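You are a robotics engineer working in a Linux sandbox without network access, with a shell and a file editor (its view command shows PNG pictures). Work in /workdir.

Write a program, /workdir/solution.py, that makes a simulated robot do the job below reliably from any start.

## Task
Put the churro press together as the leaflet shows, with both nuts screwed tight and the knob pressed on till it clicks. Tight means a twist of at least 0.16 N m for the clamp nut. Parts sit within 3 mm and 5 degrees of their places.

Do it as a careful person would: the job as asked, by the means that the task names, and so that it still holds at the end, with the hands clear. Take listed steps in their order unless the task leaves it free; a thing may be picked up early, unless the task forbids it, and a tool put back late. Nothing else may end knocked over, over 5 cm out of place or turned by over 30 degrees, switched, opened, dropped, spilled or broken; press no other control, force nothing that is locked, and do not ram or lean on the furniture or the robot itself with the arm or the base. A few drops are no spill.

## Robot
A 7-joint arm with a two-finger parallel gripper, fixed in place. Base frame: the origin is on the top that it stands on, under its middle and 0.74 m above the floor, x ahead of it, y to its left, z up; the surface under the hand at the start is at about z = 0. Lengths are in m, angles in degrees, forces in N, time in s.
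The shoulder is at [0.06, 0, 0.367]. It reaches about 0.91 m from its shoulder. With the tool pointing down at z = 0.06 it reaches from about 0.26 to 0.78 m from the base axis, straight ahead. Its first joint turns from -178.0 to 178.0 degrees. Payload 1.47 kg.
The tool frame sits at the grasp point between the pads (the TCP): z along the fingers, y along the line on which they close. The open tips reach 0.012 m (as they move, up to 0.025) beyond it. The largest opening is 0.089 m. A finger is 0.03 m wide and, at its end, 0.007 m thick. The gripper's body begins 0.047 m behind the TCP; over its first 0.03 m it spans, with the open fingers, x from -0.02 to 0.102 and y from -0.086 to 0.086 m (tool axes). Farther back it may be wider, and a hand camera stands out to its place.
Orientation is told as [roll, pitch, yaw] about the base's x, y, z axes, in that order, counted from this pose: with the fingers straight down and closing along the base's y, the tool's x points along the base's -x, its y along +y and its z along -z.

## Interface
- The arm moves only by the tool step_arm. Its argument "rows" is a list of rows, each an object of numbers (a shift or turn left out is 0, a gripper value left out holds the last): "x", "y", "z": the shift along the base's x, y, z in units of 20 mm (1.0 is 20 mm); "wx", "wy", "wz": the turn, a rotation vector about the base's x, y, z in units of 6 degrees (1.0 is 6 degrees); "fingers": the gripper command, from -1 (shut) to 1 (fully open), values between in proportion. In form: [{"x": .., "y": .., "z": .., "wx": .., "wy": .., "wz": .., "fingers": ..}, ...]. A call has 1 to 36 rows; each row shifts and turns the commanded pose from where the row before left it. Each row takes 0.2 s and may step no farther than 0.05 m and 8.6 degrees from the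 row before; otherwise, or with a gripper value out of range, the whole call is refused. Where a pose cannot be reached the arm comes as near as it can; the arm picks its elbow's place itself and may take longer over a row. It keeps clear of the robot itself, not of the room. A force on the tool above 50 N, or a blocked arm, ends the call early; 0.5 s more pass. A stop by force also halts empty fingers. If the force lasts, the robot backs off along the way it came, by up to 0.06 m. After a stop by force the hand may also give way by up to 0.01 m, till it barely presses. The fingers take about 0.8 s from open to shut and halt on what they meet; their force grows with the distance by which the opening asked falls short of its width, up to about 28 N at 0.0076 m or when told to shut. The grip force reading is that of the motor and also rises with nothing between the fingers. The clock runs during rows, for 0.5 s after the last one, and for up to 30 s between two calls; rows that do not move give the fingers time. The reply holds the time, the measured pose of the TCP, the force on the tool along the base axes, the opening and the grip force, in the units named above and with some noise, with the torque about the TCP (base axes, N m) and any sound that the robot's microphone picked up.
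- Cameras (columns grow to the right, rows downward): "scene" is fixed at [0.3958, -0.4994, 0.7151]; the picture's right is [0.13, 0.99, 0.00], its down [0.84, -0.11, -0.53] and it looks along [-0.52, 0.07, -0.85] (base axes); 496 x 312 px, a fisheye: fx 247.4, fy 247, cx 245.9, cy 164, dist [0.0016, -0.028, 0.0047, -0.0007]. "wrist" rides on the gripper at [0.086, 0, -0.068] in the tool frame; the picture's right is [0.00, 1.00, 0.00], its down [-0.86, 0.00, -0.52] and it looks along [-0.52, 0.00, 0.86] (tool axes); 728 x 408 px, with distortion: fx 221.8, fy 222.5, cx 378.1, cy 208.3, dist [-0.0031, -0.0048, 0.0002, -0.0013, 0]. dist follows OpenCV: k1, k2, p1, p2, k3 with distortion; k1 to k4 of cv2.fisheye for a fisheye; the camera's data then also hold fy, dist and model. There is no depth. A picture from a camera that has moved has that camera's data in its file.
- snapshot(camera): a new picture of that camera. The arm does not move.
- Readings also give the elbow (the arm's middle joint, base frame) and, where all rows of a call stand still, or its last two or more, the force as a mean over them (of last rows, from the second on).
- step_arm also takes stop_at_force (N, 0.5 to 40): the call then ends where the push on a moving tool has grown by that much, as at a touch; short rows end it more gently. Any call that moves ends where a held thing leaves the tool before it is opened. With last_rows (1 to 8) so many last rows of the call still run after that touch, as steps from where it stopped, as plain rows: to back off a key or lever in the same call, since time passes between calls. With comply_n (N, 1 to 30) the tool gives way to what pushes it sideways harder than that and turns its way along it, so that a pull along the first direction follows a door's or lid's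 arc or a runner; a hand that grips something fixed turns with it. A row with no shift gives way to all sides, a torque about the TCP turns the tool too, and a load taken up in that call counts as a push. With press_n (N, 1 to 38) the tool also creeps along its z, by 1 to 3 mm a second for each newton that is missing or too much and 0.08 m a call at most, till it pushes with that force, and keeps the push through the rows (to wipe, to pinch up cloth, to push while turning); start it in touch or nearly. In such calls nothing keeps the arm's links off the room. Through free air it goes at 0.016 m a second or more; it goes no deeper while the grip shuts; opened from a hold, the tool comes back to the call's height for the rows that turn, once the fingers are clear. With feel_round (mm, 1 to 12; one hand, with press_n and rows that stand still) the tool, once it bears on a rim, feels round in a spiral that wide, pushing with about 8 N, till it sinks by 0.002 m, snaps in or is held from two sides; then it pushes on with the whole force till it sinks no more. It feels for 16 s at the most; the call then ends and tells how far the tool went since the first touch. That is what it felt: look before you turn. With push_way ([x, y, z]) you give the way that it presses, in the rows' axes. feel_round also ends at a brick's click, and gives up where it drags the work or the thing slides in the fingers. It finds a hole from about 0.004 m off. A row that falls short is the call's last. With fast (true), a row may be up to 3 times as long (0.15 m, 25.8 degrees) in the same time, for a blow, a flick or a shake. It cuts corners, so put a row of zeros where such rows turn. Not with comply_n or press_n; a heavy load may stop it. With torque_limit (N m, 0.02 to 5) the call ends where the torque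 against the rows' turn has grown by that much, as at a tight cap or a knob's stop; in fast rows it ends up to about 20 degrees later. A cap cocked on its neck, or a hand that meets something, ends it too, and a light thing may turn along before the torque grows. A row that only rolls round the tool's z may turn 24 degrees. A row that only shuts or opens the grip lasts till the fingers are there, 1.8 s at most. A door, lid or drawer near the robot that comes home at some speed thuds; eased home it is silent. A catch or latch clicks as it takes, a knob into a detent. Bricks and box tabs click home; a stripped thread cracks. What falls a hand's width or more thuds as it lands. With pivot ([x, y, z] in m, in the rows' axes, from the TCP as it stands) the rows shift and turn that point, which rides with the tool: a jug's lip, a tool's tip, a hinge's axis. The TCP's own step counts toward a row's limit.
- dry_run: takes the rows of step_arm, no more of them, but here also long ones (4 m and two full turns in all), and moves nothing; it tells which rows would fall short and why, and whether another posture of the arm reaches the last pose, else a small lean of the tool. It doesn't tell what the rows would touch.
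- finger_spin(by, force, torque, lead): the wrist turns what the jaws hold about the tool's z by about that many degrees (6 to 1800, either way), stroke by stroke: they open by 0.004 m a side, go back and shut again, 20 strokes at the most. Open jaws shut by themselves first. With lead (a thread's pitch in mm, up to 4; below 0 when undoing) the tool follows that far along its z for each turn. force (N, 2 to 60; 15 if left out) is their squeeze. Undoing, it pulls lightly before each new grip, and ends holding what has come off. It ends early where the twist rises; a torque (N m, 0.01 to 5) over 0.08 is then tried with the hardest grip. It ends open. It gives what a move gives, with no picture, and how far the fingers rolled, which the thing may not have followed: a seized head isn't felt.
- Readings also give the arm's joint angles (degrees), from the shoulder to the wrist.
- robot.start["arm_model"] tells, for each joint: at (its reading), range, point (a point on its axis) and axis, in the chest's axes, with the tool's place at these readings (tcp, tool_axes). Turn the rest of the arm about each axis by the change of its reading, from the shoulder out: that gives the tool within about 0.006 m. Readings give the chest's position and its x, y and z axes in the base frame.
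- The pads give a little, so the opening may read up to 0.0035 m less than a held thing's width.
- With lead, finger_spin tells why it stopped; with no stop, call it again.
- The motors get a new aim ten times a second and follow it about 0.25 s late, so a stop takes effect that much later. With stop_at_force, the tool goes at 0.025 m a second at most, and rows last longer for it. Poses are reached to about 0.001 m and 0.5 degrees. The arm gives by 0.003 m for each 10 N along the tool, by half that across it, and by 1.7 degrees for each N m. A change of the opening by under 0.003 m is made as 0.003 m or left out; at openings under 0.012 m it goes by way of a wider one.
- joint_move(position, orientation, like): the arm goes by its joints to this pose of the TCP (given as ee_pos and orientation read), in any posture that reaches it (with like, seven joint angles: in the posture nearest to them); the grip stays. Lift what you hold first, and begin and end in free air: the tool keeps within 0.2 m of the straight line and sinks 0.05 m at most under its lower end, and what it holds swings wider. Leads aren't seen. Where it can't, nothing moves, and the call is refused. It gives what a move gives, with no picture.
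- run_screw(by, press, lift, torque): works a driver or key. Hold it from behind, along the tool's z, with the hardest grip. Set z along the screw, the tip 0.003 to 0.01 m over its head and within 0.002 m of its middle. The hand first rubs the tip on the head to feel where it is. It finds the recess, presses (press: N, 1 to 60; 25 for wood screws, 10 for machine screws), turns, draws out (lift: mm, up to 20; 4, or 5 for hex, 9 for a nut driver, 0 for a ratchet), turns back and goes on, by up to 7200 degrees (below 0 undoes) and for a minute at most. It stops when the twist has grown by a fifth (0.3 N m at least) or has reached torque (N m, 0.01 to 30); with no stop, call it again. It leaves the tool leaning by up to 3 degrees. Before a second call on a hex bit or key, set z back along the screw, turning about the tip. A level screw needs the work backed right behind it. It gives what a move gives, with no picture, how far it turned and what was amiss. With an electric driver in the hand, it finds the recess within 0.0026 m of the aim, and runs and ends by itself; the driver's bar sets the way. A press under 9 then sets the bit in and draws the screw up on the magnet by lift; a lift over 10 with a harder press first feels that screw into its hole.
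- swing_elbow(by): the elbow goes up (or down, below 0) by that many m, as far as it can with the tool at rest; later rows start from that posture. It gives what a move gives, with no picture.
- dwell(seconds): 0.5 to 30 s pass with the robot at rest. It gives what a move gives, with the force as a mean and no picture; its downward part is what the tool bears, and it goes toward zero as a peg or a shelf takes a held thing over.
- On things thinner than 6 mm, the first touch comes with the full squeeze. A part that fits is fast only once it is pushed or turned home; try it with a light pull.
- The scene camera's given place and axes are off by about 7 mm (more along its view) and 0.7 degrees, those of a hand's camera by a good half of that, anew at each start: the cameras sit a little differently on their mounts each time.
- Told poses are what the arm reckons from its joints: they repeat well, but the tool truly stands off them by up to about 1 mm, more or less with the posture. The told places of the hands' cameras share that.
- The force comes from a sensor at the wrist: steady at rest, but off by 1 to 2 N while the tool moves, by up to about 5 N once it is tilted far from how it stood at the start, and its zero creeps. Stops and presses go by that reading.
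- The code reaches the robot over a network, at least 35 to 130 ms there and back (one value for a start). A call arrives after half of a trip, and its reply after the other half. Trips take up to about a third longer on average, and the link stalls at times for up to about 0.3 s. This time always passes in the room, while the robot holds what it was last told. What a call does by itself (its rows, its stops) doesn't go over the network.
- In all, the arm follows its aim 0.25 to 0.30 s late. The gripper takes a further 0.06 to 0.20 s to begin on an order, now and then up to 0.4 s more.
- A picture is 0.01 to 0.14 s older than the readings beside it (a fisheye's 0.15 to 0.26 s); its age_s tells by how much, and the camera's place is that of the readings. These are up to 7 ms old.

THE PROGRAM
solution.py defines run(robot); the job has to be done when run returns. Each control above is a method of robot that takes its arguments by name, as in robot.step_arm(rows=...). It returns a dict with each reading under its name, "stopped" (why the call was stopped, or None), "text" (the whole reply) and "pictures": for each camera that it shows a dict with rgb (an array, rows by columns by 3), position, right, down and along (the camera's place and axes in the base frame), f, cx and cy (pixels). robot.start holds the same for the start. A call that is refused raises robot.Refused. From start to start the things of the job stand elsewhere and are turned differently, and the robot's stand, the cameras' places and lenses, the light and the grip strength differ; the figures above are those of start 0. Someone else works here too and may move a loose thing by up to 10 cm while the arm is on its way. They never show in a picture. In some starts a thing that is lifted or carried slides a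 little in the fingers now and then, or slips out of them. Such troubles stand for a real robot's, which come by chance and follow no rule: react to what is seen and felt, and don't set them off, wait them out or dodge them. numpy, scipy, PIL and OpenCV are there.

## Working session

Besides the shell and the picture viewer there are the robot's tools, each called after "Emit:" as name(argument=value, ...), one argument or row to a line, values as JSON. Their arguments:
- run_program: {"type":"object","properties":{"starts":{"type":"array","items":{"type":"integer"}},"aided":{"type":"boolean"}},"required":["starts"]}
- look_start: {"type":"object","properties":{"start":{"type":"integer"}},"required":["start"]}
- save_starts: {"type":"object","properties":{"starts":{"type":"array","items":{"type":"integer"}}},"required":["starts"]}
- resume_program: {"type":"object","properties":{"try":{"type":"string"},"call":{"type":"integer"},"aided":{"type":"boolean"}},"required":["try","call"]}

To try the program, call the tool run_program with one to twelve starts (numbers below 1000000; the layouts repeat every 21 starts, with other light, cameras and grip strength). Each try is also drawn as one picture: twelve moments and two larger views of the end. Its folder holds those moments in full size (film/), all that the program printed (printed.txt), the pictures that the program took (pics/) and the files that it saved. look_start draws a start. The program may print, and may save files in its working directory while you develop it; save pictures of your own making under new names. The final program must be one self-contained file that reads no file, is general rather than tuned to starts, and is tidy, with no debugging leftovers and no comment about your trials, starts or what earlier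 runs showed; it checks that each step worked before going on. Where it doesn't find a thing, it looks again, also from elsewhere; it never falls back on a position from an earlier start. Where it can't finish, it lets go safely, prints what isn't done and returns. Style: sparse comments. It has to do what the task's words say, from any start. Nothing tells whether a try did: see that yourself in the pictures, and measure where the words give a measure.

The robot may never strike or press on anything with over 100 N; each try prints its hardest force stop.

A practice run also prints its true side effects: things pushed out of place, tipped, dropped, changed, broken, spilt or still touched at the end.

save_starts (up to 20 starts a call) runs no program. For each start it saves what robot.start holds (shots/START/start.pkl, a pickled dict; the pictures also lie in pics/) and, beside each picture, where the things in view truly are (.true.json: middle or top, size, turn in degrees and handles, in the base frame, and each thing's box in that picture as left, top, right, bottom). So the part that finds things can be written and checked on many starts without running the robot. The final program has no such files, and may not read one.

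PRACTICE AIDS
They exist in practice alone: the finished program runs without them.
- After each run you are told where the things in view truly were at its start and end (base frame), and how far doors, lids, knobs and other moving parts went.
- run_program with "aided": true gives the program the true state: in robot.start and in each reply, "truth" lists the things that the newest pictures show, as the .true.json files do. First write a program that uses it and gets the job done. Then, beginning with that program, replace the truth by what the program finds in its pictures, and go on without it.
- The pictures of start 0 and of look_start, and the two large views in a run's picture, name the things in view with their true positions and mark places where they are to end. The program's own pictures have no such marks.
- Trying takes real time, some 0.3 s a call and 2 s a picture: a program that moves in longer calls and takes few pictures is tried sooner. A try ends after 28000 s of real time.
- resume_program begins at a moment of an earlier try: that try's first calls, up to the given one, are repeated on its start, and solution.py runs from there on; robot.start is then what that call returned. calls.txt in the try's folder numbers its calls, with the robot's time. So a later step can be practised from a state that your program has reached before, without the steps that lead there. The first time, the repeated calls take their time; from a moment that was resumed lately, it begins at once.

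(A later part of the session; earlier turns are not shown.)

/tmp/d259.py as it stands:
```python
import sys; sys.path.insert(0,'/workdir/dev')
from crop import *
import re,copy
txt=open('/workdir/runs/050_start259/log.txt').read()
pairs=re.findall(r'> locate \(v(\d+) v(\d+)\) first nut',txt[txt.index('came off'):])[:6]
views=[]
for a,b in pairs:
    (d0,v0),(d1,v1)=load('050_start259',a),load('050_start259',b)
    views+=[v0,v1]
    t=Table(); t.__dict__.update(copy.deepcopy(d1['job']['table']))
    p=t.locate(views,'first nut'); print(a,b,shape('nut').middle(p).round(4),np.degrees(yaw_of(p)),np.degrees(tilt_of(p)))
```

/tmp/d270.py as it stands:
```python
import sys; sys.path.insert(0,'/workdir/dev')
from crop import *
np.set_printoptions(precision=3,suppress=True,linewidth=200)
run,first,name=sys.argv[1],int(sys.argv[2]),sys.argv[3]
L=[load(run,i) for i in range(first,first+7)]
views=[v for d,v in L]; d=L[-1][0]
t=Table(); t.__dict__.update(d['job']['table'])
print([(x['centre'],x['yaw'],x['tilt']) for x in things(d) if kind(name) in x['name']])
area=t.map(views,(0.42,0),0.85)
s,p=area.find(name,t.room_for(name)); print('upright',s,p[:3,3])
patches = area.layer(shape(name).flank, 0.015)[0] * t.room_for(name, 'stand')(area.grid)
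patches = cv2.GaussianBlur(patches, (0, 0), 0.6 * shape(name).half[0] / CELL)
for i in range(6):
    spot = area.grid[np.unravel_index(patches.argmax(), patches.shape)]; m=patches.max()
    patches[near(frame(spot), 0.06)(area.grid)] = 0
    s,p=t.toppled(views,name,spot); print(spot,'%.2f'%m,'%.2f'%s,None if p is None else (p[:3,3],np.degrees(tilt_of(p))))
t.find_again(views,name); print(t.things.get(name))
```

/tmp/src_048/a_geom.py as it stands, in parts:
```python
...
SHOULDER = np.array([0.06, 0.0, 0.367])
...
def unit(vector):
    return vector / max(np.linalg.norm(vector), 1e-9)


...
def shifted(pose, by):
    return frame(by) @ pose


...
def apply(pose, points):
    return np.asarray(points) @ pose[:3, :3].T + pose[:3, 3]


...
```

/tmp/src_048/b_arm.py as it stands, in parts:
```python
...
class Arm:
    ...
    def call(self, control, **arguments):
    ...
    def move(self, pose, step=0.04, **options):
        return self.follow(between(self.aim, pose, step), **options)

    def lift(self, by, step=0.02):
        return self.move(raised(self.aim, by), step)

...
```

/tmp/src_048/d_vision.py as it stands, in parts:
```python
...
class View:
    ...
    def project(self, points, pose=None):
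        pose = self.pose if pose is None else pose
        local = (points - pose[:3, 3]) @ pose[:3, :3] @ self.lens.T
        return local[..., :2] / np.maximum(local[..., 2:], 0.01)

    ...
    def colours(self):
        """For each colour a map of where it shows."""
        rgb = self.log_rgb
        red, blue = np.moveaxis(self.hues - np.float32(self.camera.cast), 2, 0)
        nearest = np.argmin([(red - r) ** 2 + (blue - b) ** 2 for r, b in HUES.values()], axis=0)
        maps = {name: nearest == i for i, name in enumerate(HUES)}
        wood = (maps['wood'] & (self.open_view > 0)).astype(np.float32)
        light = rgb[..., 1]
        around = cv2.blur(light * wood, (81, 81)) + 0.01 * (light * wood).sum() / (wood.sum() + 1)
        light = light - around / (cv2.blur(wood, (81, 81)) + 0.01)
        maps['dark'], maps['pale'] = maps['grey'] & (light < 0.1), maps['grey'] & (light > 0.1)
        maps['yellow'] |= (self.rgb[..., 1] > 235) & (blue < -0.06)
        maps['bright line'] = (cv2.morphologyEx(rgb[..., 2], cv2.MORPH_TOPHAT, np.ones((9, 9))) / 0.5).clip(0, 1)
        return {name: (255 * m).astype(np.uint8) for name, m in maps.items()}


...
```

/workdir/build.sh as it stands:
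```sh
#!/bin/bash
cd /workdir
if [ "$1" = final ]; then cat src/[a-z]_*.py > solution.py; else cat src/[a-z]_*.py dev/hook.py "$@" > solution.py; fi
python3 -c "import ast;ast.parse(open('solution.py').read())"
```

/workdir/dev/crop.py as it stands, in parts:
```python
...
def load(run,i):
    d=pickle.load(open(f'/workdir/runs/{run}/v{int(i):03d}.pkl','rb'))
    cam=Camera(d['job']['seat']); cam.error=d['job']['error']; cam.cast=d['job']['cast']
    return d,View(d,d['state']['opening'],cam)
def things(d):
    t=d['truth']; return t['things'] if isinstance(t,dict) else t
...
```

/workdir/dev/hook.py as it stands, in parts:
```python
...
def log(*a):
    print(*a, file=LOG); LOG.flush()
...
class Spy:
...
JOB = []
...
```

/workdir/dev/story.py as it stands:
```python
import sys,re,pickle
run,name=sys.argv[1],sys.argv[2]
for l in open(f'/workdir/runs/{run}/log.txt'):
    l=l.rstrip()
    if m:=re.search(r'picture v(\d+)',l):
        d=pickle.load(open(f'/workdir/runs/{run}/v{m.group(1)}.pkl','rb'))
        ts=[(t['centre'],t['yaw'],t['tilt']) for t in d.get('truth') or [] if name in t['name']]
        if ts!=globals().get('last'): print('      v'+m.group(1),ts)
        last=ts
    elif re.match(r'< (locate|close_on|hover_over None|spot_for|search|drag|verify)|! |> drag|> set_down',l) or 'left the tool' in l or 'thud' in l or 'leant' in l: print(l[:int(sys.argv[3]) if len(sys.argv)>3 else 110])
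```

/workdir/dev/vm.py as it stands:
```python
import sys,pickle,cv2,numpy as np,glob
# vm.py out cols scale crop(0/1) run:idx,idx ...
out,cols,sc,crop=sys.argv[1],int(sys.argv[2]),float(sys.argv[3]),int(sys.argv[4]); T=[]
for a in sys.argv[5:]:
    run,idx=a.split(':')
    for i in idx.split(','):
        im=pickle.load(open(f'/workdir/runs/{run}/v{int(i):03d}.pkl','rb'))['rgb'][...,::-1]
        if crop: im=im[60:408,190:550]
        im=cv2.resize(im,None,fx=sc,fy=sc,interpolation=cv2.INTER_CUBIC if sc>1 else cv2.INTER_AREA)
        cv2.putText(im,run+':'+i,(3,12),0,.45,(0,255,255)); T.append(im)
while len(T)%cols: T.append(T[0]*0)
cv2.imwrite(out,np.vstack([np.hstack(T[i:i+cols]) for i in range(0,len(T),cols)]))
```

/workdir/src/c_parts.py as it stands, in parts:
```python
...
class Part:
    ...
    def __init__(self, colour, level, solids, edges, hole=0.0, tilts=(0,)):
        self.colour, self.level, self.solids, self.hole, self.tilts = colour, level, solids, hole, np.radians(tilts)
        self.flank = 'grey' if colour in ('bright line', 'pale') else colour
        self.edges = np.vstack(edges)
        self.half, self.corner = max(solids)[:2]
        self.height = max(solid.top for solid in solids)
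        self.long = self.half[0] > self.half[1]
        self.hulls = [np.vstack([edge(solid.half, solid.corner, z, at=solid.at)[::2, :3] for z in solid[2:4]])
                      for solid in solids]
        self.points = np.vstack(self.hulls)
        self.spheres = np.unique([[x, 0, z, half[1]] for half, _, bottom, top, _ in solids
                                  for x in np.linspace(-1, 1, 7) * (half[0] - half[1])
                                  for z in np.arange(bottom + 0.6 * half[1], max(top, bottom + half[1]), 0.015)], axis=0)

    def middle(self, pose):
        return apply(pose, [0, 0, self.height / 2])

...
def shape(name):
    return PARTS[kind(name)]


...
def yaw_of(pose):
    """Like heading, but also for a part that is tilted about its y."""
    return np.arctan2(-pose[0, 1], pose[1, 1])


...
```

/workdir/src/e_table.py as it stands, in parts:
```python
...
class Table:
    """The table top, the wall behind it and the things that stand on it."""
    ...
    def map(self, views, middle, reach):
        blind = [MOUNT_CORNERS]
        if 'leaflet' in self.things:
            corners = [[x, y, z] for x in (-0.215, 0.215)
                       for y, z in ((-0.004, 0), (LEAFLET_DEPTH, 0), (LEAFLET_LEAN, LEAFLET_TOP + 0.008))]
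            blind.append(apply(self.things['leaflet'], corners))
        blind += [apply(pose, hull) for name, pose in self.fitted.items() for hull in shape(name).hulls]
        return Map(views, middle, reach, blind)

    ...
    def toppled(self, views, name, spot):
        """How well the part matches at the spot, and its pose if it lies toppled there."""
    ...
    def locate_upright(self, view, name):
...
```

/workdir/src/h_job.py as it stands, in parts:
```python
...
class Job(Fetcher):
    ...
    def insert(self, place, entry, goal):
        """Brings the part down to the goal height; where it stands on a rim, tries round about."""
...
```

```bash
cd /workdir; cat dev/resume.py; cat > dev/t_free.py <<'E'
def run(robot):
    r = Spy(robot); JOB.append(None)
    arm = Arm(r)
    for i in range(5):
        arm.call('swing_elbow', by=0.2); arm.aim = arm.pose
        if arm.lift(0.05, 0.012): log('lifted'); break
        out = unit((arm.aim[:3, 3] - SHOULDER) * [1, 1, 0])
        arm.move(shifted(arm.aim, 0.008 * out), 0.004, stop_at_force=3)
    arm.lift(0.15, 0.02)
E
./build.sh dev/t_free.py; sed -n 369,373p runs/052_start267/calls.txt | cut -c1-120
```

```text
def restored(robot, run, idx):
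    p = pickle.load(open(f'/workdir/runs/{run}/v{idx:03d}.pkl', 'rb')); s = p['job']; spy = Spy(robot)
    spy.start = spy.last = dict(p['state'], pictures={'wrist': p}); j = Job(spy)
    j.camera.error, j.camera.cast = s['error'], s['cast']; j.table.__dict__.update(s['table'])
    if 'seat' in s: j.camera.seat = s['seat']
    j.name, j.held, j.arm.holding = s['name'], s['held'], s['holding']
    if j.name: j.grip = Grip(*s['grip']) if s.get('grip') else [g for g in grips(j.name) if g.fits][0]
    j.arm.rest(); j.arm.aim = j.arm.pose
    if j.arm.holding: j.held_view = j.look()
    return j
def guarded(f):
    def run(robot):
        try: f(robot)
        except Exception:
            log(traceback.format_exc()); print(traceback.format_exc().split('\n')[-2])
    return run
369 593.7 s step_arm
370 594.5 s step_arm
371 594.5 s snapshot
372 595.4 s step_arm
373 596.2 s step_arm
```

Emit:
resume_program(
  try="052_start267",
  call=371,
  aided=true,
)

```text
start 267: the program ran to its end; ended at 603 s after 6 calls; force stops 0; side effects: none; picture: runs/053_start267/film.png
truly, at the start (base frame, m): press stand middle [0.222, -0.116, 0.122], turned -105.0 degrees; drip pan middle [0.269, 0.072, 0.009], turned -90.0 degrees; bridge plate middle [0.166, 0.156, 0.006], turned -98.0 degrees; nozzle holder middle [0.388, 0.171, 0.022], turned 1.0 degrees; star nozzle middle [0.439, -0.191, 0.019], turned -157.0 degrees; seal ring middle [0.344, 0.334, 0.004], turned -100.0 degrees; dough barrel middle [0.431, -0.322, 0.055], turned -157.0 degrees; dough plunger middle [0.235, -0.571, 0.076], turned 127.0 degrees; guide bar middle [0.162, -0.357, 0.007], turned -105.0 degrees; stop collar middle [0.355, -0.45, 0.006], turned -6.0 degrees; clamp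 nut middle [0.273, 0.295, 0.008], turned -117.0 degrees; clamp nut middle [0.096, -0.227, 0.008], turned -171.0 degrees; palm knob middle [0.298, -0.322, 0.017], turned 136.0 degrees
truly, at the end (base frame, m): press stand middle [0.222, -0.116, 0.122], turned -105.0 degrees; drip pan middle [0.221, -0.116, 0.024], turned -104.0 degrees; bridge plate middle [0.222, -0.116, 0.081], turned 75.0 degrees; nozzle holder middle [0.388, 0.171, 0.022], turned 1.0 degrees; star nozzle middle [0.439, -0.191, 0.019], turned -157.0 degrees; seal ring middle [0.348, 0.337, 0.004], turned -98.0 degrees; dough barrel middle [0.431, -0.322, 0.055], turned -157.0 degrees; dough plunger middle [0.235, -0.571, 0.076], turned 127.0 degrees; guide bar middle [0.162, -0.357, 0.007], turned -105.0 degrees; stop collar middle [0.355, -0.45, 0.006], turned -6.0 degrees; clamp nut middle [0.325, 0.302, 0.008], turned 175.0 degrees; clamp nut middle [0.096, -0.227, 0.008], turned -171.0 degrees; palm knob middle [0.298, -0.322, 0.017], turned 136.0 degrees; nozzle rest middle [0.355, 0.09, 0.016], turned 90.0 degrees
```

```bash
cd /workdir; cut -c1-330 runs/053_start267/log.txt; python3 dev/story.py 052_start270 "clamp" 100 | awk '/first nut/{f=1} f' | head -5;  grep -n "search True" runs/052_start270/log.txt | tail -7 | head -2; grep -n "< survey" runs/052_start270/log.txt | tail -7
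```

```text
   #1 swing 0.2 t 595.5 [0.1993, -0.1098, 0.1145] [-0.2, 0.3, 75.0] F [0.2, -0.1, -0.8] M [0.03, 0.03, 0.0] op 0.0595 0.1 J [6, -79, -88, 181, -89, 79, 112] ['out of reach, approached as far as the arm can: row 1']
   #2 step_ 5 t 596.3 [0.1994, -0.1097, 0.1145] [-0.2, 0.2, 75.0] F [0.3, -0.2, -0.9] M [0.04, 0.05, 0.0] op 0.0595 0.0 J [6, -79, -88, 181, -89, 79, 112] ["out of reach, approached as far as the arm can: row 1 (row 1: the arm would meet the robot's body; short by 0.01 m and 0.0 degrees)"]
   #3 step_ 2 3 t 597.3 [0.2062, -0.1149, 0.1145] [-0.2, 0.2, 75.0] F [0.4, -0.3, -0.8] M [0.05, 0.07, 0.0] op 0.0595 0.0 J [10, -79, -88, 179, -88, 78, 114] 
   #4 swing 0.2 t 598.6 [0.2061, -0.1149, 0.1146] [-0.2, 0.3, 75.0] F [0.3, -0.2, -0.6] M [0.02, 0.05, 0.0] op 0.0595 0.1 J [3, -46, -72, 180, -73, 46, 109] ['out of reach, approached as far as the arm can: row 1']
   #5 step_ 5 t 600.5 [0.2055, -0.115, 0.1652] [-0.3, 0.3, 75.0] F [0.5, -0.5, -0.7] M [0.07, 0.07, 0.01] op 0.0595 0.0 J [0, -70, -60, 180, -60, 70, 105] 
lifted
   #6 step_ 8 t 602.8 [0.2054, -0.1143, 0.3141] [-0.3, 0.3, 75.1] F [0.4, -0.4, -0.9] M [0.06, 0.06, 0.0] op 0.0595 0.2 J [10, -78, -32, 162, -32, 94, 105] 
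> drag first nut
! drag Failed there is no room to take the first nut
! hover_over Failed there is no room to take the first nut
! take Failed there is no room to take the first nut
< search True
1362:< search True
1498:< search True
1361:< survey (v160 v161 v162 v163 v164 v165 v166)
1497:< survey (v176 v177 v178 v179 v180 v181 v182)
1630:< survey (v186 v187 v188 v189 v190 v191 v192)
1723:< survey (v196 v197 v198 v199 v200 v201 v202)
1806:< survey (v206 v207 v208 v209 v210 v211 v212)
1886:< survey (v213 v214 v215 v216 v217 v218 v219)
1963:< survey (v220 v221 v222 v223 v224 v225 v226)
```

```bash
cd /workdir; sed -n '1362,2000p' runs/052_start270/log.txt | grep -v " dry \|step_\|joint t\|  fit" | cut -c1-150 | head -60; python3 dev/vm.py /tmp/a.png 2 1 0 052_start270:167,168,169,170
```

```text
< search True
> drag first nut
< drag None
< hover_over None
> hover_over first nut (<637.0 -5.0 33.1 h-125.0 t142.0> <522.0 121.5 31.1 h155.0 t180.0>)
   #855 picture v167
   #858 picture v168
> locate (v167 v168) first nut
< locate None
   #861 picture v169
< hover_over None
> hover_over first nut (<637.0 -5.0 33.1 h-125.0 t142.0> <522.0 121.5 31.1 h155.0 t180.0> <672.4 21.1 28.9 h-163.0 t170.0>)
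> drag first nut
< drag None
< hover_over None
> hover_over first nut (<637.0 -5.0 33.1 h-125.0 t142.0> <522.0 121.5 31.1 h155.0 t180.0> <672.4 21.1 28.9 h-163.0 t170.0>)
   #879 picture v170
   #882 picture v171
> locate (v170 v171) first nut
< locate None
   #885 picture v172
< hover_over None
> hover_over first nut (<637.0 -5.0 33.1 h-125.0 t142.0> <522.0 121.5 31.1 h155.0 t180.0> <672.4 21.1 28.9 h-163.0 t170.0> <439.8 -14
> drag first nut
< drag None
< hover_over None
> hover_over first nut (<637.0 -5.0 33.1 h-125.0 t142.0> <522.0 121.5 31.1 h155.0 t180.0> <672.4 21.1 28.9 h-163.0 t170.0> <439.8 -14
   #899 picture v173
   #902 picture v174
> locate (v173 v174) first nut
< locate None
   #905 picture v175
< hover_over None
> hover_over first nut (<637.0 -5.0 33.1 h-125.0 t142.0> <522.0 121.5 31.1 h155.0 t180.0> <672.4 21.1 28.9 h-163.0 t170.0> <439.8 -14
> drag first nut
! drag Failed there is no room to take the first nut
! hover_over Failed there is no room to take the first nut
! take Failed there is no room to take the first nut
> mend first nut
   #906 dwell 1 t 1516.9 [0.6982, 0.0212, 0.2798] [-0.2, -10.3, -133.9] F [-1.0, 0.1, 0.4] M [0.0, -0.14, 0.03] op 0.0883 0.0 J [1, 45, 6, 58, -11, 85
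< mend False
> take first nut
> hover_over first nut ()
> search first nut
> survey 14
   #917 picture v176
   #920 picture v177
   #924 picture v178
   #927 picture v179
   #931 picture v180
   #935 picture v181
   #938 picture v182
< survey (v176 v177 v178 v179 v180 v181 v182)
< search True
  WAY None <194.2 -301.5 420.0 h156.0 t180.0> <-202.4 39.0 86.7 h-8.5 t160.0>
  WAY None <194.2 -301.5 420.0 h156.0 t180.0> <-202.5 33.6 86.7 h6.5 t160.0>
  WAY None <194.2 -301.5 420.0 h156.0 t180.0> <-201.2 28.4 86.7 h21.5 t160.0>
  WAY None <194.2 -301.5 420.0 h156.0 t180.0> <-200.9 44.2 86.7 h-23.5 t160.0>
  WAY None <194.2 -301.5 420.0 h156.0 t180.0> <-191.3 37.4 88.0 h-8.5 t170.0>
  WAY None <194.2 -301.5 420.0 h156.0 t180.0> <-191.4 34.9 88.0 h6.5 t170.0>
```

View /tmp/a.png

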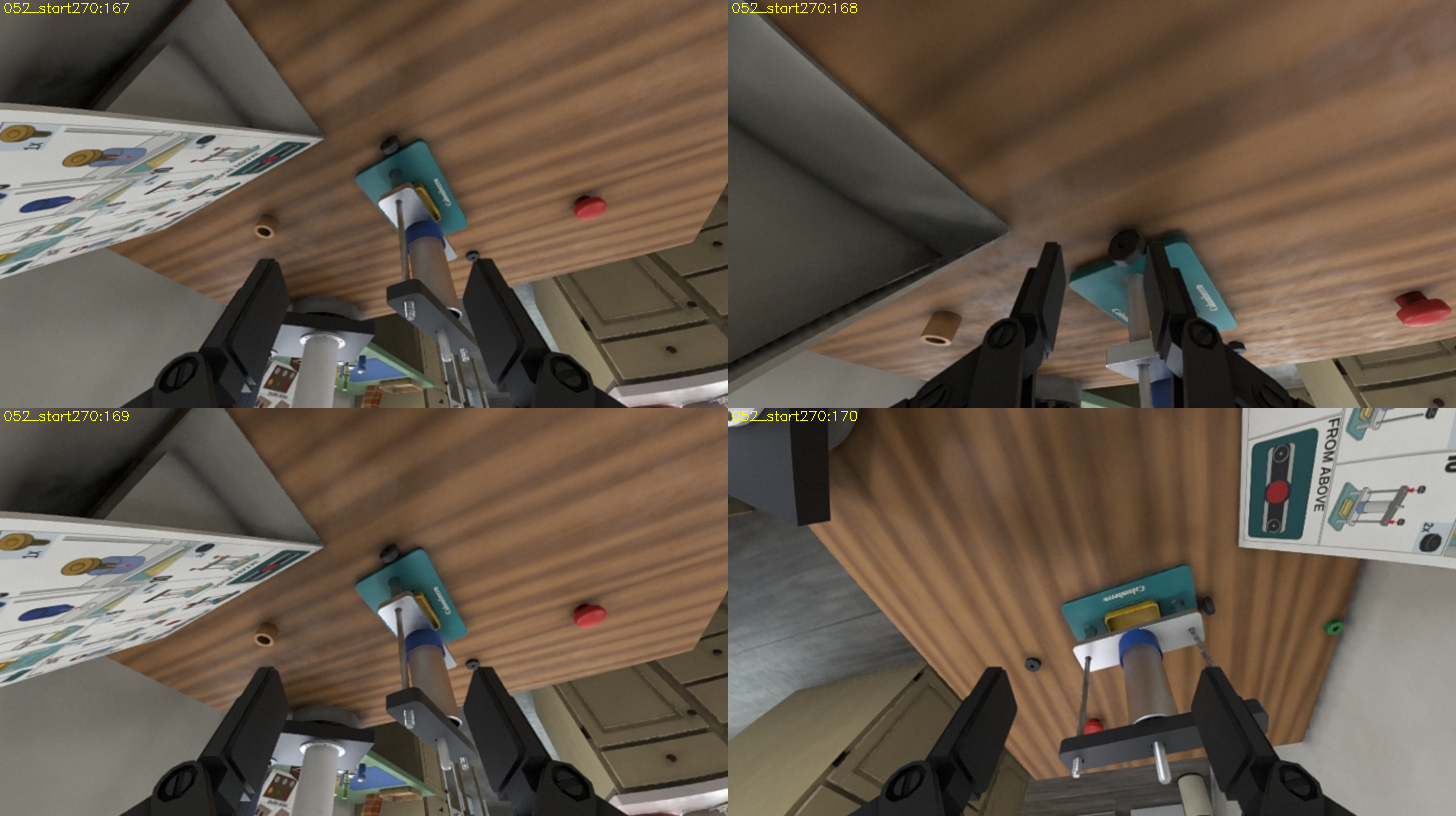

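```bash
cd /workdir; awk '/DRILL drop first nut/{f=1} f' runs/052_start270/log.txt | head -200 | grep -v " dry \|joint t\|picture" | awk '/> drag/{d=1} /< drag/{d=0} !/step_/ || d' | cut -c1-170 | head -75
```

```text
DRILL drop first nut <495.4 52.4 222.7 h-120.2 t179.8>
! put_in Failed the part slipped out of the fingers
> mend first nut
   #698 dwell 1 t 1134.4 [0.5017, 0.0131, 0.2227] [0.1, 0.2, -121.0] F [-0.4, 0.0, 0.4] M [0.01, -0.05, 0.0] op 0.0435 0.0 J [5, 3, -4, 132, 0, 45, -58] 
< mend False
> take first nut
> hover_over first nut ()
> search first nut
> survey 14
< survey (v134 v135 v136 v137 v138 v139 v140)
< search True
> locate (v141 v142) first nut
  fit <620.6 -22.9 0.0 h-0.0 t0.0> inhand <-3.3 -4.3 97.5 h-140.3 t150.3> 0.46
  fit <620.6 -22.8 0.0 h-0.0 t0.0> inhand <-3.3 -4.3 97.4 h-140.3 t150.3> 0.51
< locate <620.6 -22.8 0.0 h-0.0 t0.0>
< hover_over None
> hover_over first nut ()
> drag first nut
! drag Failed there is no room to take the first nut
! hover_over Failed there is no room to take the first nut
! take Failed there is no room to take the first nut
> mend first nut
   #740 dwell 1 t 1195.7 [0.6561, 0.0084, 0.2799] [-0.1, -29.8, -136.3] F [-1.0, -0.2, 0.3] M [0.06, -0.12, 0.04] op 0.0428 0.0 J [8, 56, 0, 40, -18, 108, -37] 
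< mend False
> take first nut
> hover_over first nut ()
> search first nut
   #741 step_ 5 t 1197.1 [0.6552, 0.0091, 0.3133] [0.0, -29.7, -136.3] F [-0.5, 0.0, -0.1] M [0.01, -0.03, 0.03] op 0.0428 0.1 J [10, 62, -4, 24, -16, 117, -41] ['out of 
   #742 step_ 8 t 1199.4 [0.6554, 0.0088, 0.4203] [-0.1, -0.4, -136.3] F [-0.7, 0.1, 0.5] M [0.02, -0.08, 0.0] op 0.0428 0.0 J [-5, 26, 8, 67, -4, 88, -41] 
   #743 step_ 1 t 1200.8 [0.6553, 0.0088, 0.4203] [-0.1, -0.4, -136.3] F [-0.6, 0.1, 0.3] M [0.01, -0.07, 0.0] op 0.0887 0.0 J [-5, 26, 8, 67, -4, 87, -41] 
> survey 14
   #744 step_ 10 t 1203.4 [0.3891, 0.1598, 0.4207] [0.2, -0.3, -111.7] F [-1.0, 1.2, 0.8] M [-0.12, -0.11, 0.03] op 0.0887 0.1 J [3, -23, 19, 123, 7, 79, -49] 
   #746 step_ 5 t 1207.0 [0.2526, 0.2924, 0.4203] [-0.2, -0.1, -81.0] F [-0.2, -0.1, 0.2] M [0.03, -0.02, 0.01] op 0.0887 0.0 J [39, -26, 14, 126, 6, 80, -48] 
   #748 step_ 5 t 1210.7 [0.0726, 0.3326, 0.4202] [0.1, 0.1, -50.4] F [-0.5, 0.5, 0.3] M [-0.06, -0.06, 0.0] op 0.0887 0.0 J [69, -30, 14, 128, 7, 80, -49] 
   #750 step_ 3 t 1213.0 [0.0373, 0.3291, 0.4199] [0.0, 0.1, -44.0] F [-0.8, -0.3, 0.2] M [0.06, -0.1, 0.01] op 0.0887 0.0 J [88, -29, 5, 129, 2, 80, -44] 
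   #752 step_ 7 t 1215.1 [0.1517, 0.3684, 0.4205] [23.5, 23.7, -57.1] F [-0.6, 0.0, 1.1] M [-0.08, -0.05, -0.03] op 0.0887 0.0 J [78, -45, -2, 152, -2, 40, -40] 
   #753 step_ 2 t 1216.1 [0.1517, 0.3685, 0.4205] [23.5, 23.7, -56.9] F [-0.3, -0.2, 0.8] M [-0.03, -0.01, 0.0] op 0.0887 0.0 J [78, -45, -2, 152, -2, 40, -40] 
   #755 step_ 6 t 1218.0 [0.3439, 0.2523, 0.4199] [23.2, 24.0, -91.3] F [-0.5, -0.3, 0.6] M [0.02, -0.01, -0.01] op 0.0887 0.0 J [52, -45, -10, 152, -12, 41, -33] 
   #756 step_ 3 t 1219.2 [0.3681, 0.223, 0.4195] [23.3, 23.9, -97.0] F [-1.0, -0.2, 0.5] M [0.01, -0.08, -0.03] op 0.0887 0.0 J [48, -45, -11, 151, -13, 41, -32] 
   #759 step_ 8 t 1222.6 [0.3796, 0.0802, 0.4203] [0.1, 0.2, -124.0] F [-0.5, 0.0, 0.5] M [0.01, -0.05, 0.0] op 0.0887 0.1 J [24, -30, -8, 129, -4, 80, -38] 
   #760 step_ 2 t 1223.6 [0.3796, 0.0802, 0.4203] [0.2, 0.1, -124.0] F [-0.7, -0.1, 0.8] M [0.03, -0.08, 0.0] op 0.0887 0.1 J [24, -30, -8, 129, -4, 80, -38] 
   #762 step_ 8 t 1226.0 [0.4361, -0.0529, 0.4206] [23.4, 24.1, -140.9] F [-0.4, -0.3, 0.4] M [0.04, -0.01, 0.03] op 0.0887 0.1 J [8, -46, -13, 151, -17, 42, -29] 
   #764 step_ 2 t 1228.1 [0.4361, -0.0531, 0.4201] [23.5, 24.0, -140.9] F [-1.0, -0.2, 0.6] M [0.03, -0.06, 0.03] op 0.0887 0.0 J [-7, -45, -1, 152, 0, 40, -42] 
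   #766 step_ 6 t 1230.2 [0.3407, -0.2558, 0.4202] [23.6, 23.8, -175.1] F [-0.1, 0.6, 0.6] M [-0.02, 0.03, -0.02] op 0.0887 0.0 J [-32, -45, -9, 152, -12, 41, -33] 
   #767 step_ 3 t 1231.4 [0.314, -0.2826, 0.4201] [23.4, 24.0, 179.1] F [-1.1, 0.2, 0.3] M [-0.01, -0.11, 0.06] op 0.0887 0.0 J [-36, -45, -11, 152, -13, 41, -32] 
   #770 step_ 7 t 1234.6 [0.1937, -0.3009, 0.4201] [-0.1, 0.1, 156.1] F [-0.7, -0.2, 0.2] M [0.03, -0.1, 0.0] op 0.0887 0.0 J [-56, -30, -8, 129, -4, 80, -38] 
   #771 step_ 2 t 1235.6 [0.1942, -0.3009, 0.4201] [0.0, 0.0, 156.2] F [-0.7, -0.1, 0.3] M [0.02, -0.1, 0.0] op 0.0887 0.1 J [-56, -30, -7, 129, -4, 80, -38] 
< survey (v143 v144 v145 v146 v147 v148 v149)
< search True
   #774 step_ 8 t 1239.2 [0.4184, -0.266, 0.3583] [0.3, -8.8, -173.7] F [-0.9, 0.2, 0.3] M [-0.03, -0.13, 0.01] op 0.0887 0.0 J [-40, 0, 6, 111, -6, 76, -38] 
   #775 step_ 8 t 1241.5 [0.6184, -0.0711, 0.2949] [0.0, -18.0, -144.0] F [-0.5, 0.1, 0.3] M [0.02, -0.07, 0.02] op 0.0887 0.1 J [-17, 33, 21, 77, -21, 87, -30] 
   #777 step_ 3 t 1244.0 [0.6527, 0.0002, 0.28] [0.2, -20.1, -136.3] F [-1.1, -0.1, -0.2] M [0.03, -0.14, 0.04] op 0.0887 0.0 J [4, 41, 2, 65, -14, 90, -36] 
   #779 step_ 1 t 1245.6 [0.6527, 0.0002, 0.28] [0.2, -20.1, -136.4] F [-1.0, -0.2, -0.1] M [0.04, -0.13, 0.04] op 0.0431 0.1 J [4, 41, 2, 65, -14, 90, -36] 
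   #780 step_ 6 6 t 1254.2 [0.6528, 0.0004, 0.0864] [0.2, -20.1, -136.4] F [-0.5, 0.5, -0.1] M [-0.06, -0.06, 0.04] op 0.0431 0.1 J [3, 54, 2, 75, -15, 68, -31] 
> locate (v150 v151) first nut
  fit <626.4 -16.4 0.0 h-0.0 t0.0> inhand <0.2 -7.0 91.7 h-138.1 t160.0> 0.37
  fit <624.5 -15.2 0.0 h-0.0 t0.0> inhand <-0.3 -9.1 91.9 h-138.1 t160.0> 0.51
< locate <631.9 -18.5 15.4 h70.0 t90.0>
   #782 step_ 6 t 1256.4 [0.6523, 0.0008, 0.2795] [0.0, -20.0, -136.2] F [-1.1, 0.2, -0.3] M [-0.02, -0.13, 0.05] op 0.0431 0.0 J [4, 41, 2, 65, -14, 90, -36] 
< hover_over None
> hover_over first nut ()
   #784 step_ 6 t 1258.4 [0.6424, 0.0099, 0.2803] [0.0, -19.8, -110.2] F [-0.3, 0.1, 0.2] M [-0.01, -0.04, 0.03] op 0.0431 0.0 J [3, 32, 6, 82, -21, 78, -55] 
   #786 step_ 1 t 1259.5 [0.6425, 0.0098, 0.2802] [0.0, -19.8, -110.2] F [-0.6, 0.0, -0.1] M [0.0, -0.08, 0.04] op 0.0492 0.1 J [3, 32, 6, 82, -21, 78, -55] 
   #787 step_ 6 6 t 1268.0 [0.6416, 0.01, 0.0886] [0.0, -19.8, -110.2] F [-0.4, 0.3, 0.3] M [-0.01, -0.05, 0.03] op 0.0492 0.0 J [4, 47, 4, 89, -25, 56, -47] 
> locate (v152 v153) first nut
  fit <633.7 -20.7 0.0 h70.0 t0.0> inhand <-0.4 2.5 94.0 h179.8 t160.3> 0.38
  fit <637.3 -29.6 0.0 h70.0 t0.0> inhand <-7.1 8.9 96.5 h179.8 t160.3> 0.47
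< locate <626.8 -16.3 15.4 h40.0 t90.0>
   #789 step_ 6 t 1271.0 [0.6422, 0.0095, 0.2781] [-0.2, -20.0, -110.0] F [-0.9, 0.2, -0.1] M [-0.02, -0.11, 0.05] op 0.0492 0.0 J [3, 32, 6, 81, -21, 78, -55] 
< hover_over None
> hover_over first nut ()
   #791 step_ 6 t 1273.7 [0.651, 0.0249, 0.2803] [-0.2, -37.9, -124.9] F [-0.6, 0.1, 0.1] M [0.0, -0.06, 0.06] op 0.0492 0.0 J [14, 59, -1, 38, -25, 111, -45] 
   #793 step_ 1 t 1274.7 [0.6509, 0.0249, 0.2801] [-0.2, -38.0, -124.9] F [-0.9, 0.1, 0.2] M [0.01, -0.1, 0.09] op 0.0492 0.0 J [14, 59, -1, 38, -25, 111, -45] 
   #794 step_ 6 6 t 1283.5 [0.6587, 0.0254, 0.0803] [-0.2, -38.0, -124.9] F [-0.5, 0.3, 0.1] M [-0.02, -0.04, 0.06] op 0.0492 0.0 J [13, 74, 0, 43, -24, 93, -37] 
> locate (v154 v155) first nut
```

```bash
cd /workdir; awk '/DRILL drop first nut/{f=1} f' runs/052_start270/log.txt | awk '/> locate \(v154/{g=1} g' | head -130 | grep -v " dry \|joint t\|picture" | awk '/> drag|> close_on/{d=1} /< drag|< close_on/{d=0} !/step_/ || d' | cut -c1-140 | head -52; python3 - <<'E'
import pickle
for i in (141,151,155,157,160,168,171):
    d=pickle.load(open(f'/workdir/runs/052_start270/v{i:03d}.pkl','rb'))
    print(i,[(t['centre'],t['yaw'],t['tilt']) for t in d['truth'] if 'nut' in t['name'] and t['centre'][0]>0.5])
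E
```

```text
> locate (v154 v155) first nut
< locate None
< hover_over None
> hover_over first nut (<637.0 -5.0 33.1 h-125.0 t142.0>)
> locate (v157 v158) first nut
< locate None
< hover_over None
> hover_over first nut (<637.0 -5.0 33.1 h-125.0 t142.0> <522.0 121.5 31.1 h155.0 t180.0>)
> search first nut
> survey 14
< survey (v160 v161 v162 v163 v164 v165 v166)
< search True
> drag first nut
   #840 step_ 8 t 1349.7 [0.4192, -0.2716, 0.3578] [-4.4, -7.5, 160.1] F [0.0, -0.8, 0.4] M [0.12, 0.0, -0.01] op 0.0887 0.1 J [-51, 2, 13, 
   #842 step_ 8 t 1353.0 [0.6244, -0.083, 0.2954] [-2.0, -17.5, 164.3] F [-0.6, 0.1, 0.3] M [0.0, -0.1, 0.0] op 0.0887 0.1 J [-22, 39, 20, 6
   #844 step_ 3 t 1356.2 [0.6602, -0.0125, 0.2809] [0.0, -19.8, 165.0] F [-0.4, -0.1, 0.1] M [0.02, -0.04, 0.0] op 0.0887 0.2 J [-4, 51, 1, 
   #845 step_ 1 t 1357.8 [0.6602, -0.0127, 0.28] [0.0, -19.9, 164.9] F [-0.5, -0.1, 0.3] M [0.01, -0.07, -0.01] op 0.0 19.2 J [-4, 51, 1, 48
   #846 step_ 7 6 t 1366.9 [0.6516, -0.0098, 0.0758] [0.0, -19.8, 164.9] F [-0.6, -0.2, 0.5] M [0.03, -0.1, -0.01] op 0.0 19.1 J [-3, 59, 1,
   #847 step_ 19 3 t 1369.5 [0.6444, -0.0077, 0.0549] [0.0, -19.8, 164.9] F [-0.7, -0.3, 1.2] M [0.02, -0.13, 0.0] op 0.0 19.1 J [-3, 60, 1,
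   #848 step_ 10 5 [0, 0, -1] t 1372.2 [0.6791, 0.0278, 0.0374] [0.0, -19.9, 165.0] F [-0.7, -0.4, 0.0] M [0.06, -0.1, -0.02] op 0.0 18.5 J 
   #849 step_ 4 t 1373.7 [0.6986, 0.0222, 0.0932] [0.0, -19.8, 164.9] F [-0.9, -0.1, 0.6] M [0.03, -0.15, -0.01] op 0.0 19.2 J [0, 78, 2, 29
   #850 step_ 5 t 1375.3 [0.6983, 0.0225, 0.1432] [0.0, -19.9, 165.0] F [-0.6, 0.1, -0.1] M [0.0, -0.07, 0.0] op 0.0 18.8 J [0, 75, 2, 26, 3
   #851 step_ 11 t 1378.2 [0.6979, 0.0222, 0.4201] [0.0, -0.2, 164.9] F [-1.1, -0.1, 0.4] M [0.02, -0.15, 0.0] op 0.0 18.8 J [2, 40, 0, 44, 
   #852 step_ 1 t 1380.0 [0.6984, 0.022, 0.4202] [0.0, -0.1, 164.9] F [-0.6, 0.2, 0.5] M [-0.03, -0.07, 0.0] op 0.0883 0.0 J [2, 40, 0, 44, 
< drag None
< hover_over None
> hover_over first nut (<637.0 -5.0 33.1 h-125.0 t142.0> <522.0 121.5 31.1 h155.0 t180.0>)
> locate (v167 v168) first nut
< locate None
< hover_over None
> hover_over first nut (<637.0 -5.0 33.1 h-125.0 t142.0> <522.0 121.5 31.1 h155.0 t180.0> <672.4 21.1 28.9 h-163.0 t170.0>)
> drag first nut
   #863 step_ 14 t 1406.6 [0.4957, -0.0249, 0.3792] [40.5, 5.5, -126.9] F [-0.7, -0.1, 0.3] M [0.03, -0.05, 0.04] op 0.0887 0.2 J [-7, -29, 
   #864 step_ 4 t 1408.0 [0.444, -0.0321, 0.379] [53.9, -0.3, -120.0] F [-1.0, -0.4, 0.5] M [0.07, -0.02, 0.11] op 0.0887 0.0 J [-13, -47, 1
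   #866 step_ 1 t 1410.7 [0.4451, -0.0326, 0.3797] [53.8, 0.1, -119.9] F [-0.9, 0.2, 0.4] M [0.01, -0.04, 0.03] op 0.0 22.8 J [1, -45, 0, 16
   #867 step_ 9 6 t 1423.9 [0.4618, -0.0431, 0.0808] [53.7, 0.0, -120.0] F [-1.5, -0.2, 0.4] M [0.04, -0.08, 0.11] op 0.0 22.5 J [-2, 21, 8,
   #868 step_ 12 3 t 1426.9 [0.4862, -0.0572, 0.0609] [53.8, 0.0, -120.0] F [-1.1, 0.3, 0.5] M [0.0, -0.03, 0.04] op 0.0 23.1 J [-4, 28, 6, 
   #869 step_ 9 3 t 1429.3 [0.4854, -0.0569, 0.035] [54.1, 0.0, -120.0] F [-1.2, 0.1, 0.5] M [0.03, -0.05, 0.07] op 0.0 23.8 J [-4, 34, 6, 1
   #870 step_ 20 6 t 1433.9 [0.4306, -0.0011, 0.035] [54.1, 0.0, -120.0] F [-0.7, -0.6, 0.5] M [0.09, 0.01, 0.11] op 0.0 22.7 J [3, 32, 13, 
   #871 step_ 4 t 1435.3 [0.3881, 0.0231, 0.0709] [54.2, 0.0, -119.9] F [-0.9, 0.1, 0.3] M [0.01, -0.02, 0.04] op 0.0 22.7 J [6, 22, 19, 162
   #872 step_ 5 t 1436.9 [0.3873, 0.0235, 0.1201] [54.1, 0.0, -120.0] F [-1.0, -0.2, 0.2] M [0.03, -0.05, 0.08] op 0.0 22.4 J [5, 6, 21, 166
   #873 step_ 16 t 1440.7 [0.3893, 0.0234, 0.42] [0.1, -0.1, -119.9] F [-0.9, 0.1, 0.3] M [-0.01, -0.13, 0.0] op 0.0 22.5 J [32, -32, -22, 1
   #874 step_ 1 t 1442.6 [0.3892, 0.0233, 0.4199] [0.1, -0.1, -119.9] F [-1.1, 0.0, 0.3] M [0.0, -0.15, 0.0] op 0.0887 0.1 J [32, -32, -21, 
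< drag None
< hover_over None
> hover_over first nut (<637.0 -5.0 33.1 h-125.0 t142.0> <522.0 121.5 31.1 h155.0 t180.0> <672.4 21.1 28.9 h-163.0 t170.0>)
> locate (v170 v171) first nut
< locate None
< hover_over None
> hover_over first nut (<637.0 -5.0 33.1 h-125.0 t142.0> <522.0 121.5 31.1 h155.0 t180.0> <672.4 21.1 28.9 h-163.0 t170.0> <439.8 -14
> drag first nut
   #887 step_ 14 t 1466.6 [0.5685, -0.0158, 0.33] [-9.6, -6.1, -136.7] F [-0.2, -0.1, -0.2] M [-0.01, 0.0, 0.0] op 0.0887 0.0 J [-2, 16, -1,
141 [([0.634, -0.01, 0.015], 142.0, 90)]
151 [([0.634, -0.01, 0.015], 142.0, 90)]
155 [([0.634, -0.01, 0.015], 142.0, 90)]
157 [([0.634, -0.01, 0.015], 142.0, 90)]
160 [([0.634, -0.01, 0.015], 142.0, 90)]
168 [([0.634, -0.009, 0.015], 142.0, 90)]
171 [([0.634, -0.009, 0.015], 142.0, 90)]
```

```bash
cd /workdir; cat > /tmp/d270b.py <<'E'
import sys; sys.path.insert(0,'/workdir/dev')
from crop import *
import copy
np.set_printoptions(precision=3,suppress=True,linewidth=200)
T=[]
for a,b in ((141,142),(150,151),(152,153),(154,155),(167,168),(170,171)):
    (d0,v0),(d1,v1)=load('052_start270',a),load('052_start270',b)
    t=Table(); t.__dict__.update(copy.deepcopy(d1['job']['table'])); name='first nut'; t.false_leads=[]
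    spot=shape(name).middle(t.things[name])[:2]
    p,s=t.locate_upright(v1,name)
    sc,q=t.toppled([v0,v1],name,spot)
    print(a,b,spot,'up',None if p is None else p[:2,3],'%.2f'%s,'toppled %.2f'%sc,None if q is None else (shape(name).middle(q),np.degrees(yaw_of(q)).round()))
    area=t.map([v0,v1],(0.634,-0.01),0.06)
    for v,m in zip((v0,v1),area.masks):
        c=v.project(np.array([0.634,-0.01,0.015]))
        im=cv2.getRectSubPix(v.rgb,(90,90),tuple(map(float,c)))[...,::-1]
        mk=cv2.getRectSubPix(np.dstack([v.colours['dark'],v.colours['teal']//2,255-255*m]).astype(np.uint8),(90,90),tuple(map(float,c)))
        T.append(cv2.resize(np.vstack([np.uint8(255*(im/255.)**.6),mk]),None,fx=1.4,fy=1.4))
cv2.imwrite('/tmp/a.png',np.hstack(T))
E
python3 /tmp/d270b.py; python3 - <<'E'
p='/workdir/src/e_table.py'; s=open(p).read()
a="        blind += [apply(pose, hull) for name, pose in self.fitted.items() for hull in shape(name).hulls]\n"
s=s.replace(a,"        if 'stand' in self.things:\n            blind += [apply(self.things['stand'], post) for post in shape('stand').hulls[1:]]\n"+a)
open(p,'w').write(s)
E
python3 /tmp/d270b.py
```

```text
141 142 [ 0.629 -0.016] up [ 0.621 -0.023] 0.51 toppled 0.54 None
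150 151 [ 0.631 -0.014] up [ 0.625 -0.015] 0.51 toppled 0.65 (array([ 0.635, -0.012,  0.015]), np.float64(70.0))
152 153 [ 0.635 -0.012] up [ 0.637 -0.03 ] 0.47 toppled 0.64 (array([ 0.633, -0.012,  0.015]), np.float64(40.0))
154 155 [ 0.633 -0.012] up None 0.00 toppled 0.47 None
167 168 [0.673 0.021] up None 0.00 toppled 0.38 None
170 171 [ 0.441 -0.016] up None 0.00 toppled 0.03 None
141 142 [ 0.629 -0.016] up [ 0.621 -0.023] 0.53 toppled 0.53 None
150 151 [ 0.631 -0.014] up [ 0.627 -0.016] 0.39 toppled 0.67 (array([ 0.635, -0.012,  0.015]), np.float64(70.0))
152 153 [ 0.635 -0.012] up [ 0.637 -0.03 ] 0.47 toppled 0.64 (array([ 0.633, -0.012,  0.015]), np.float64(40.0))
154 155 [ 0.633 -0.012] up None 0.00 toppled 0.47 None
167 168 [0.673 0.021] up None 0.00 toppled 0.39 None
170 171 [ 0.441 -0.016] up None 0.00 toppled 0.03 None
```

View /tmp/a.png

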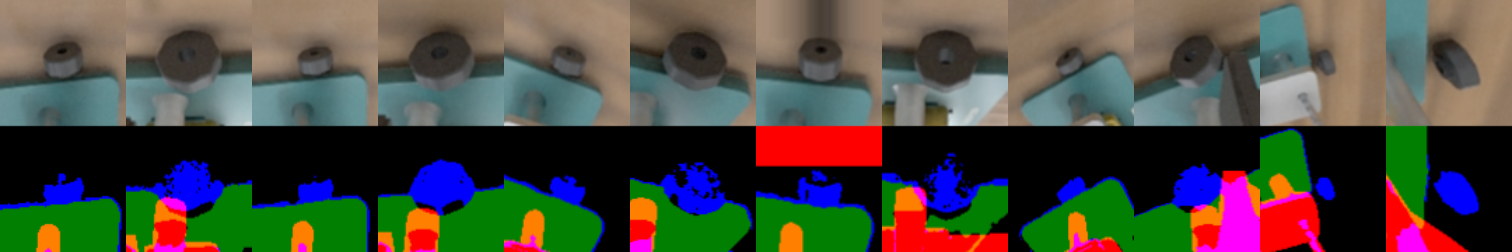

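```bash
cd /workdir; python3 - <<'E'
p='/workdir/src/d_vision.py'; s=open(p).read()
a="        maps['yellow'] |="
s=s.replace(a,"        maps['dim'] = maps['dark'] | maps['wood'] & (light < -0.5)  # a dark flank mirrors the table\n"+a)
open(p,'w').write(s)
p='/workdir/src/c_parts.py'; s=open(p).read()
s=s.replace("""        self.flank = 'grey' if colour in ('bright line', 'pale') else colour""","""        self.flank = {'bright line': 'grey', 'pale': 'grey', 'dark': 'dim'}.get(colour, colour)""")
open(p,'w').write(s)
E
sed -i "s/v.colours\['dark'\]/v.colours['dim']/" /tmp/d270b.py; python3 /tmp/d270b.py; python3 /tmp/d259.py; grep -n "< survey" runs/050_start260/log.txt | tail -3; for i in 101 108 115; do python3 /tmp/d270.py 050_start260 $i "first nut" | head -5; done
```

```text
141 142 [ 0.629 -0.016] up [ 0.621 -0.023] 0.53 toppled 0.71 None
150 151 [ 0.631 -0.014] up [ 0.627 -0.016] 0.39 toppled 0.71 (array([ 0.637, -0.01 ,  0.015]), np.float64(65.0))
152 153 [ 0.635 -0.012] up [ 0.637 -0.03 ] 0.47 toppled 0.73 (array([ 0.637, -0.006,  0.015]), np.float64(-105.0))
154 155 [ 0.633 -0.012] up None 0.00 toppled 0.68 (array([ 0.637, -0.008,  0.015]), np.float64(80.0))
167 168 [0.673 0.021] up None 0.00 toppled 0.55 (array([ 0.645, -0.003,  0.015]), np.float64(-150.0))
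170 171 [ 0.441 -0.016] up None 0.00 toppled 0.03 None
87 88 [ 0.4225 -0.0319  0.0154] 10.0 90.0
89 90 [ 0.4225 -0.0319  0.0154] 10.0 90.0
91 92 [ 0.4225 -0.0319  0.0154] 5.0 90.0
93 94 [ 0.4225 -0.0319  0.0154] 5.0 90.0
95 96 [ 0.4225 -0.0319  0.0154] 5.0 90.0
97 98 [ 0.4225 -0.0319  0.0154] 5.0 90.0
29:< survey (v0 v1 v2 v3 v4 v5 v6)
537:< survey (v56 v57 v58 v59 v60 v61 v62)
886:< survey (v95 v96 v97 v98 v99 v100 v101)
[([0.184, -0.011, 0.008], -91.0, 0), ([0.043, -0.288, 0.015], 172.0, 90)]
upright 0.4299171268939972 [ 0.036 -0.286  0.   ]
[0.67  0.086] 0.77 0.00 None
[ 0.044 -0.288] 0.53 0.63 (array([ 0.045, -0.297,  0.015]), np.float64(90.0))
[ 0.354 -0.352] 0.27 0.37 None
[([0.184, -0.011, 0.008], -91.0, 0), ([0.043, -0.288, 0.015], 172.0, 90)]
upright 0.4560251235961914 [ 0.034 -0.284  0.   ]
[ 0.046 -0.288] 0.55 0.78 (array([ 0.043, -0.297,  0.015]), np.float64(90.0))
[ 0.44  -0.476] 0.42 0.43 None
[ 0.414 -0.204] 0.41 0.39 None
[([0.184, -0.011, 0.008], -91.0, 0), ([0.043, -0.288, 0.015], 172.0, 90)]
upright 0.47845861315727234 [ 0.036 -0.284  0.   ]
[ 0.046 -0.288] 0.56 0.79 (array([ 0.045, -0.297,  0.015]), np.float64(90.0))
[ 0.438 -0.42 ] 0.34 0.33 None
[ 0.424 -0.26 ] 0.32 0.32 None
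```

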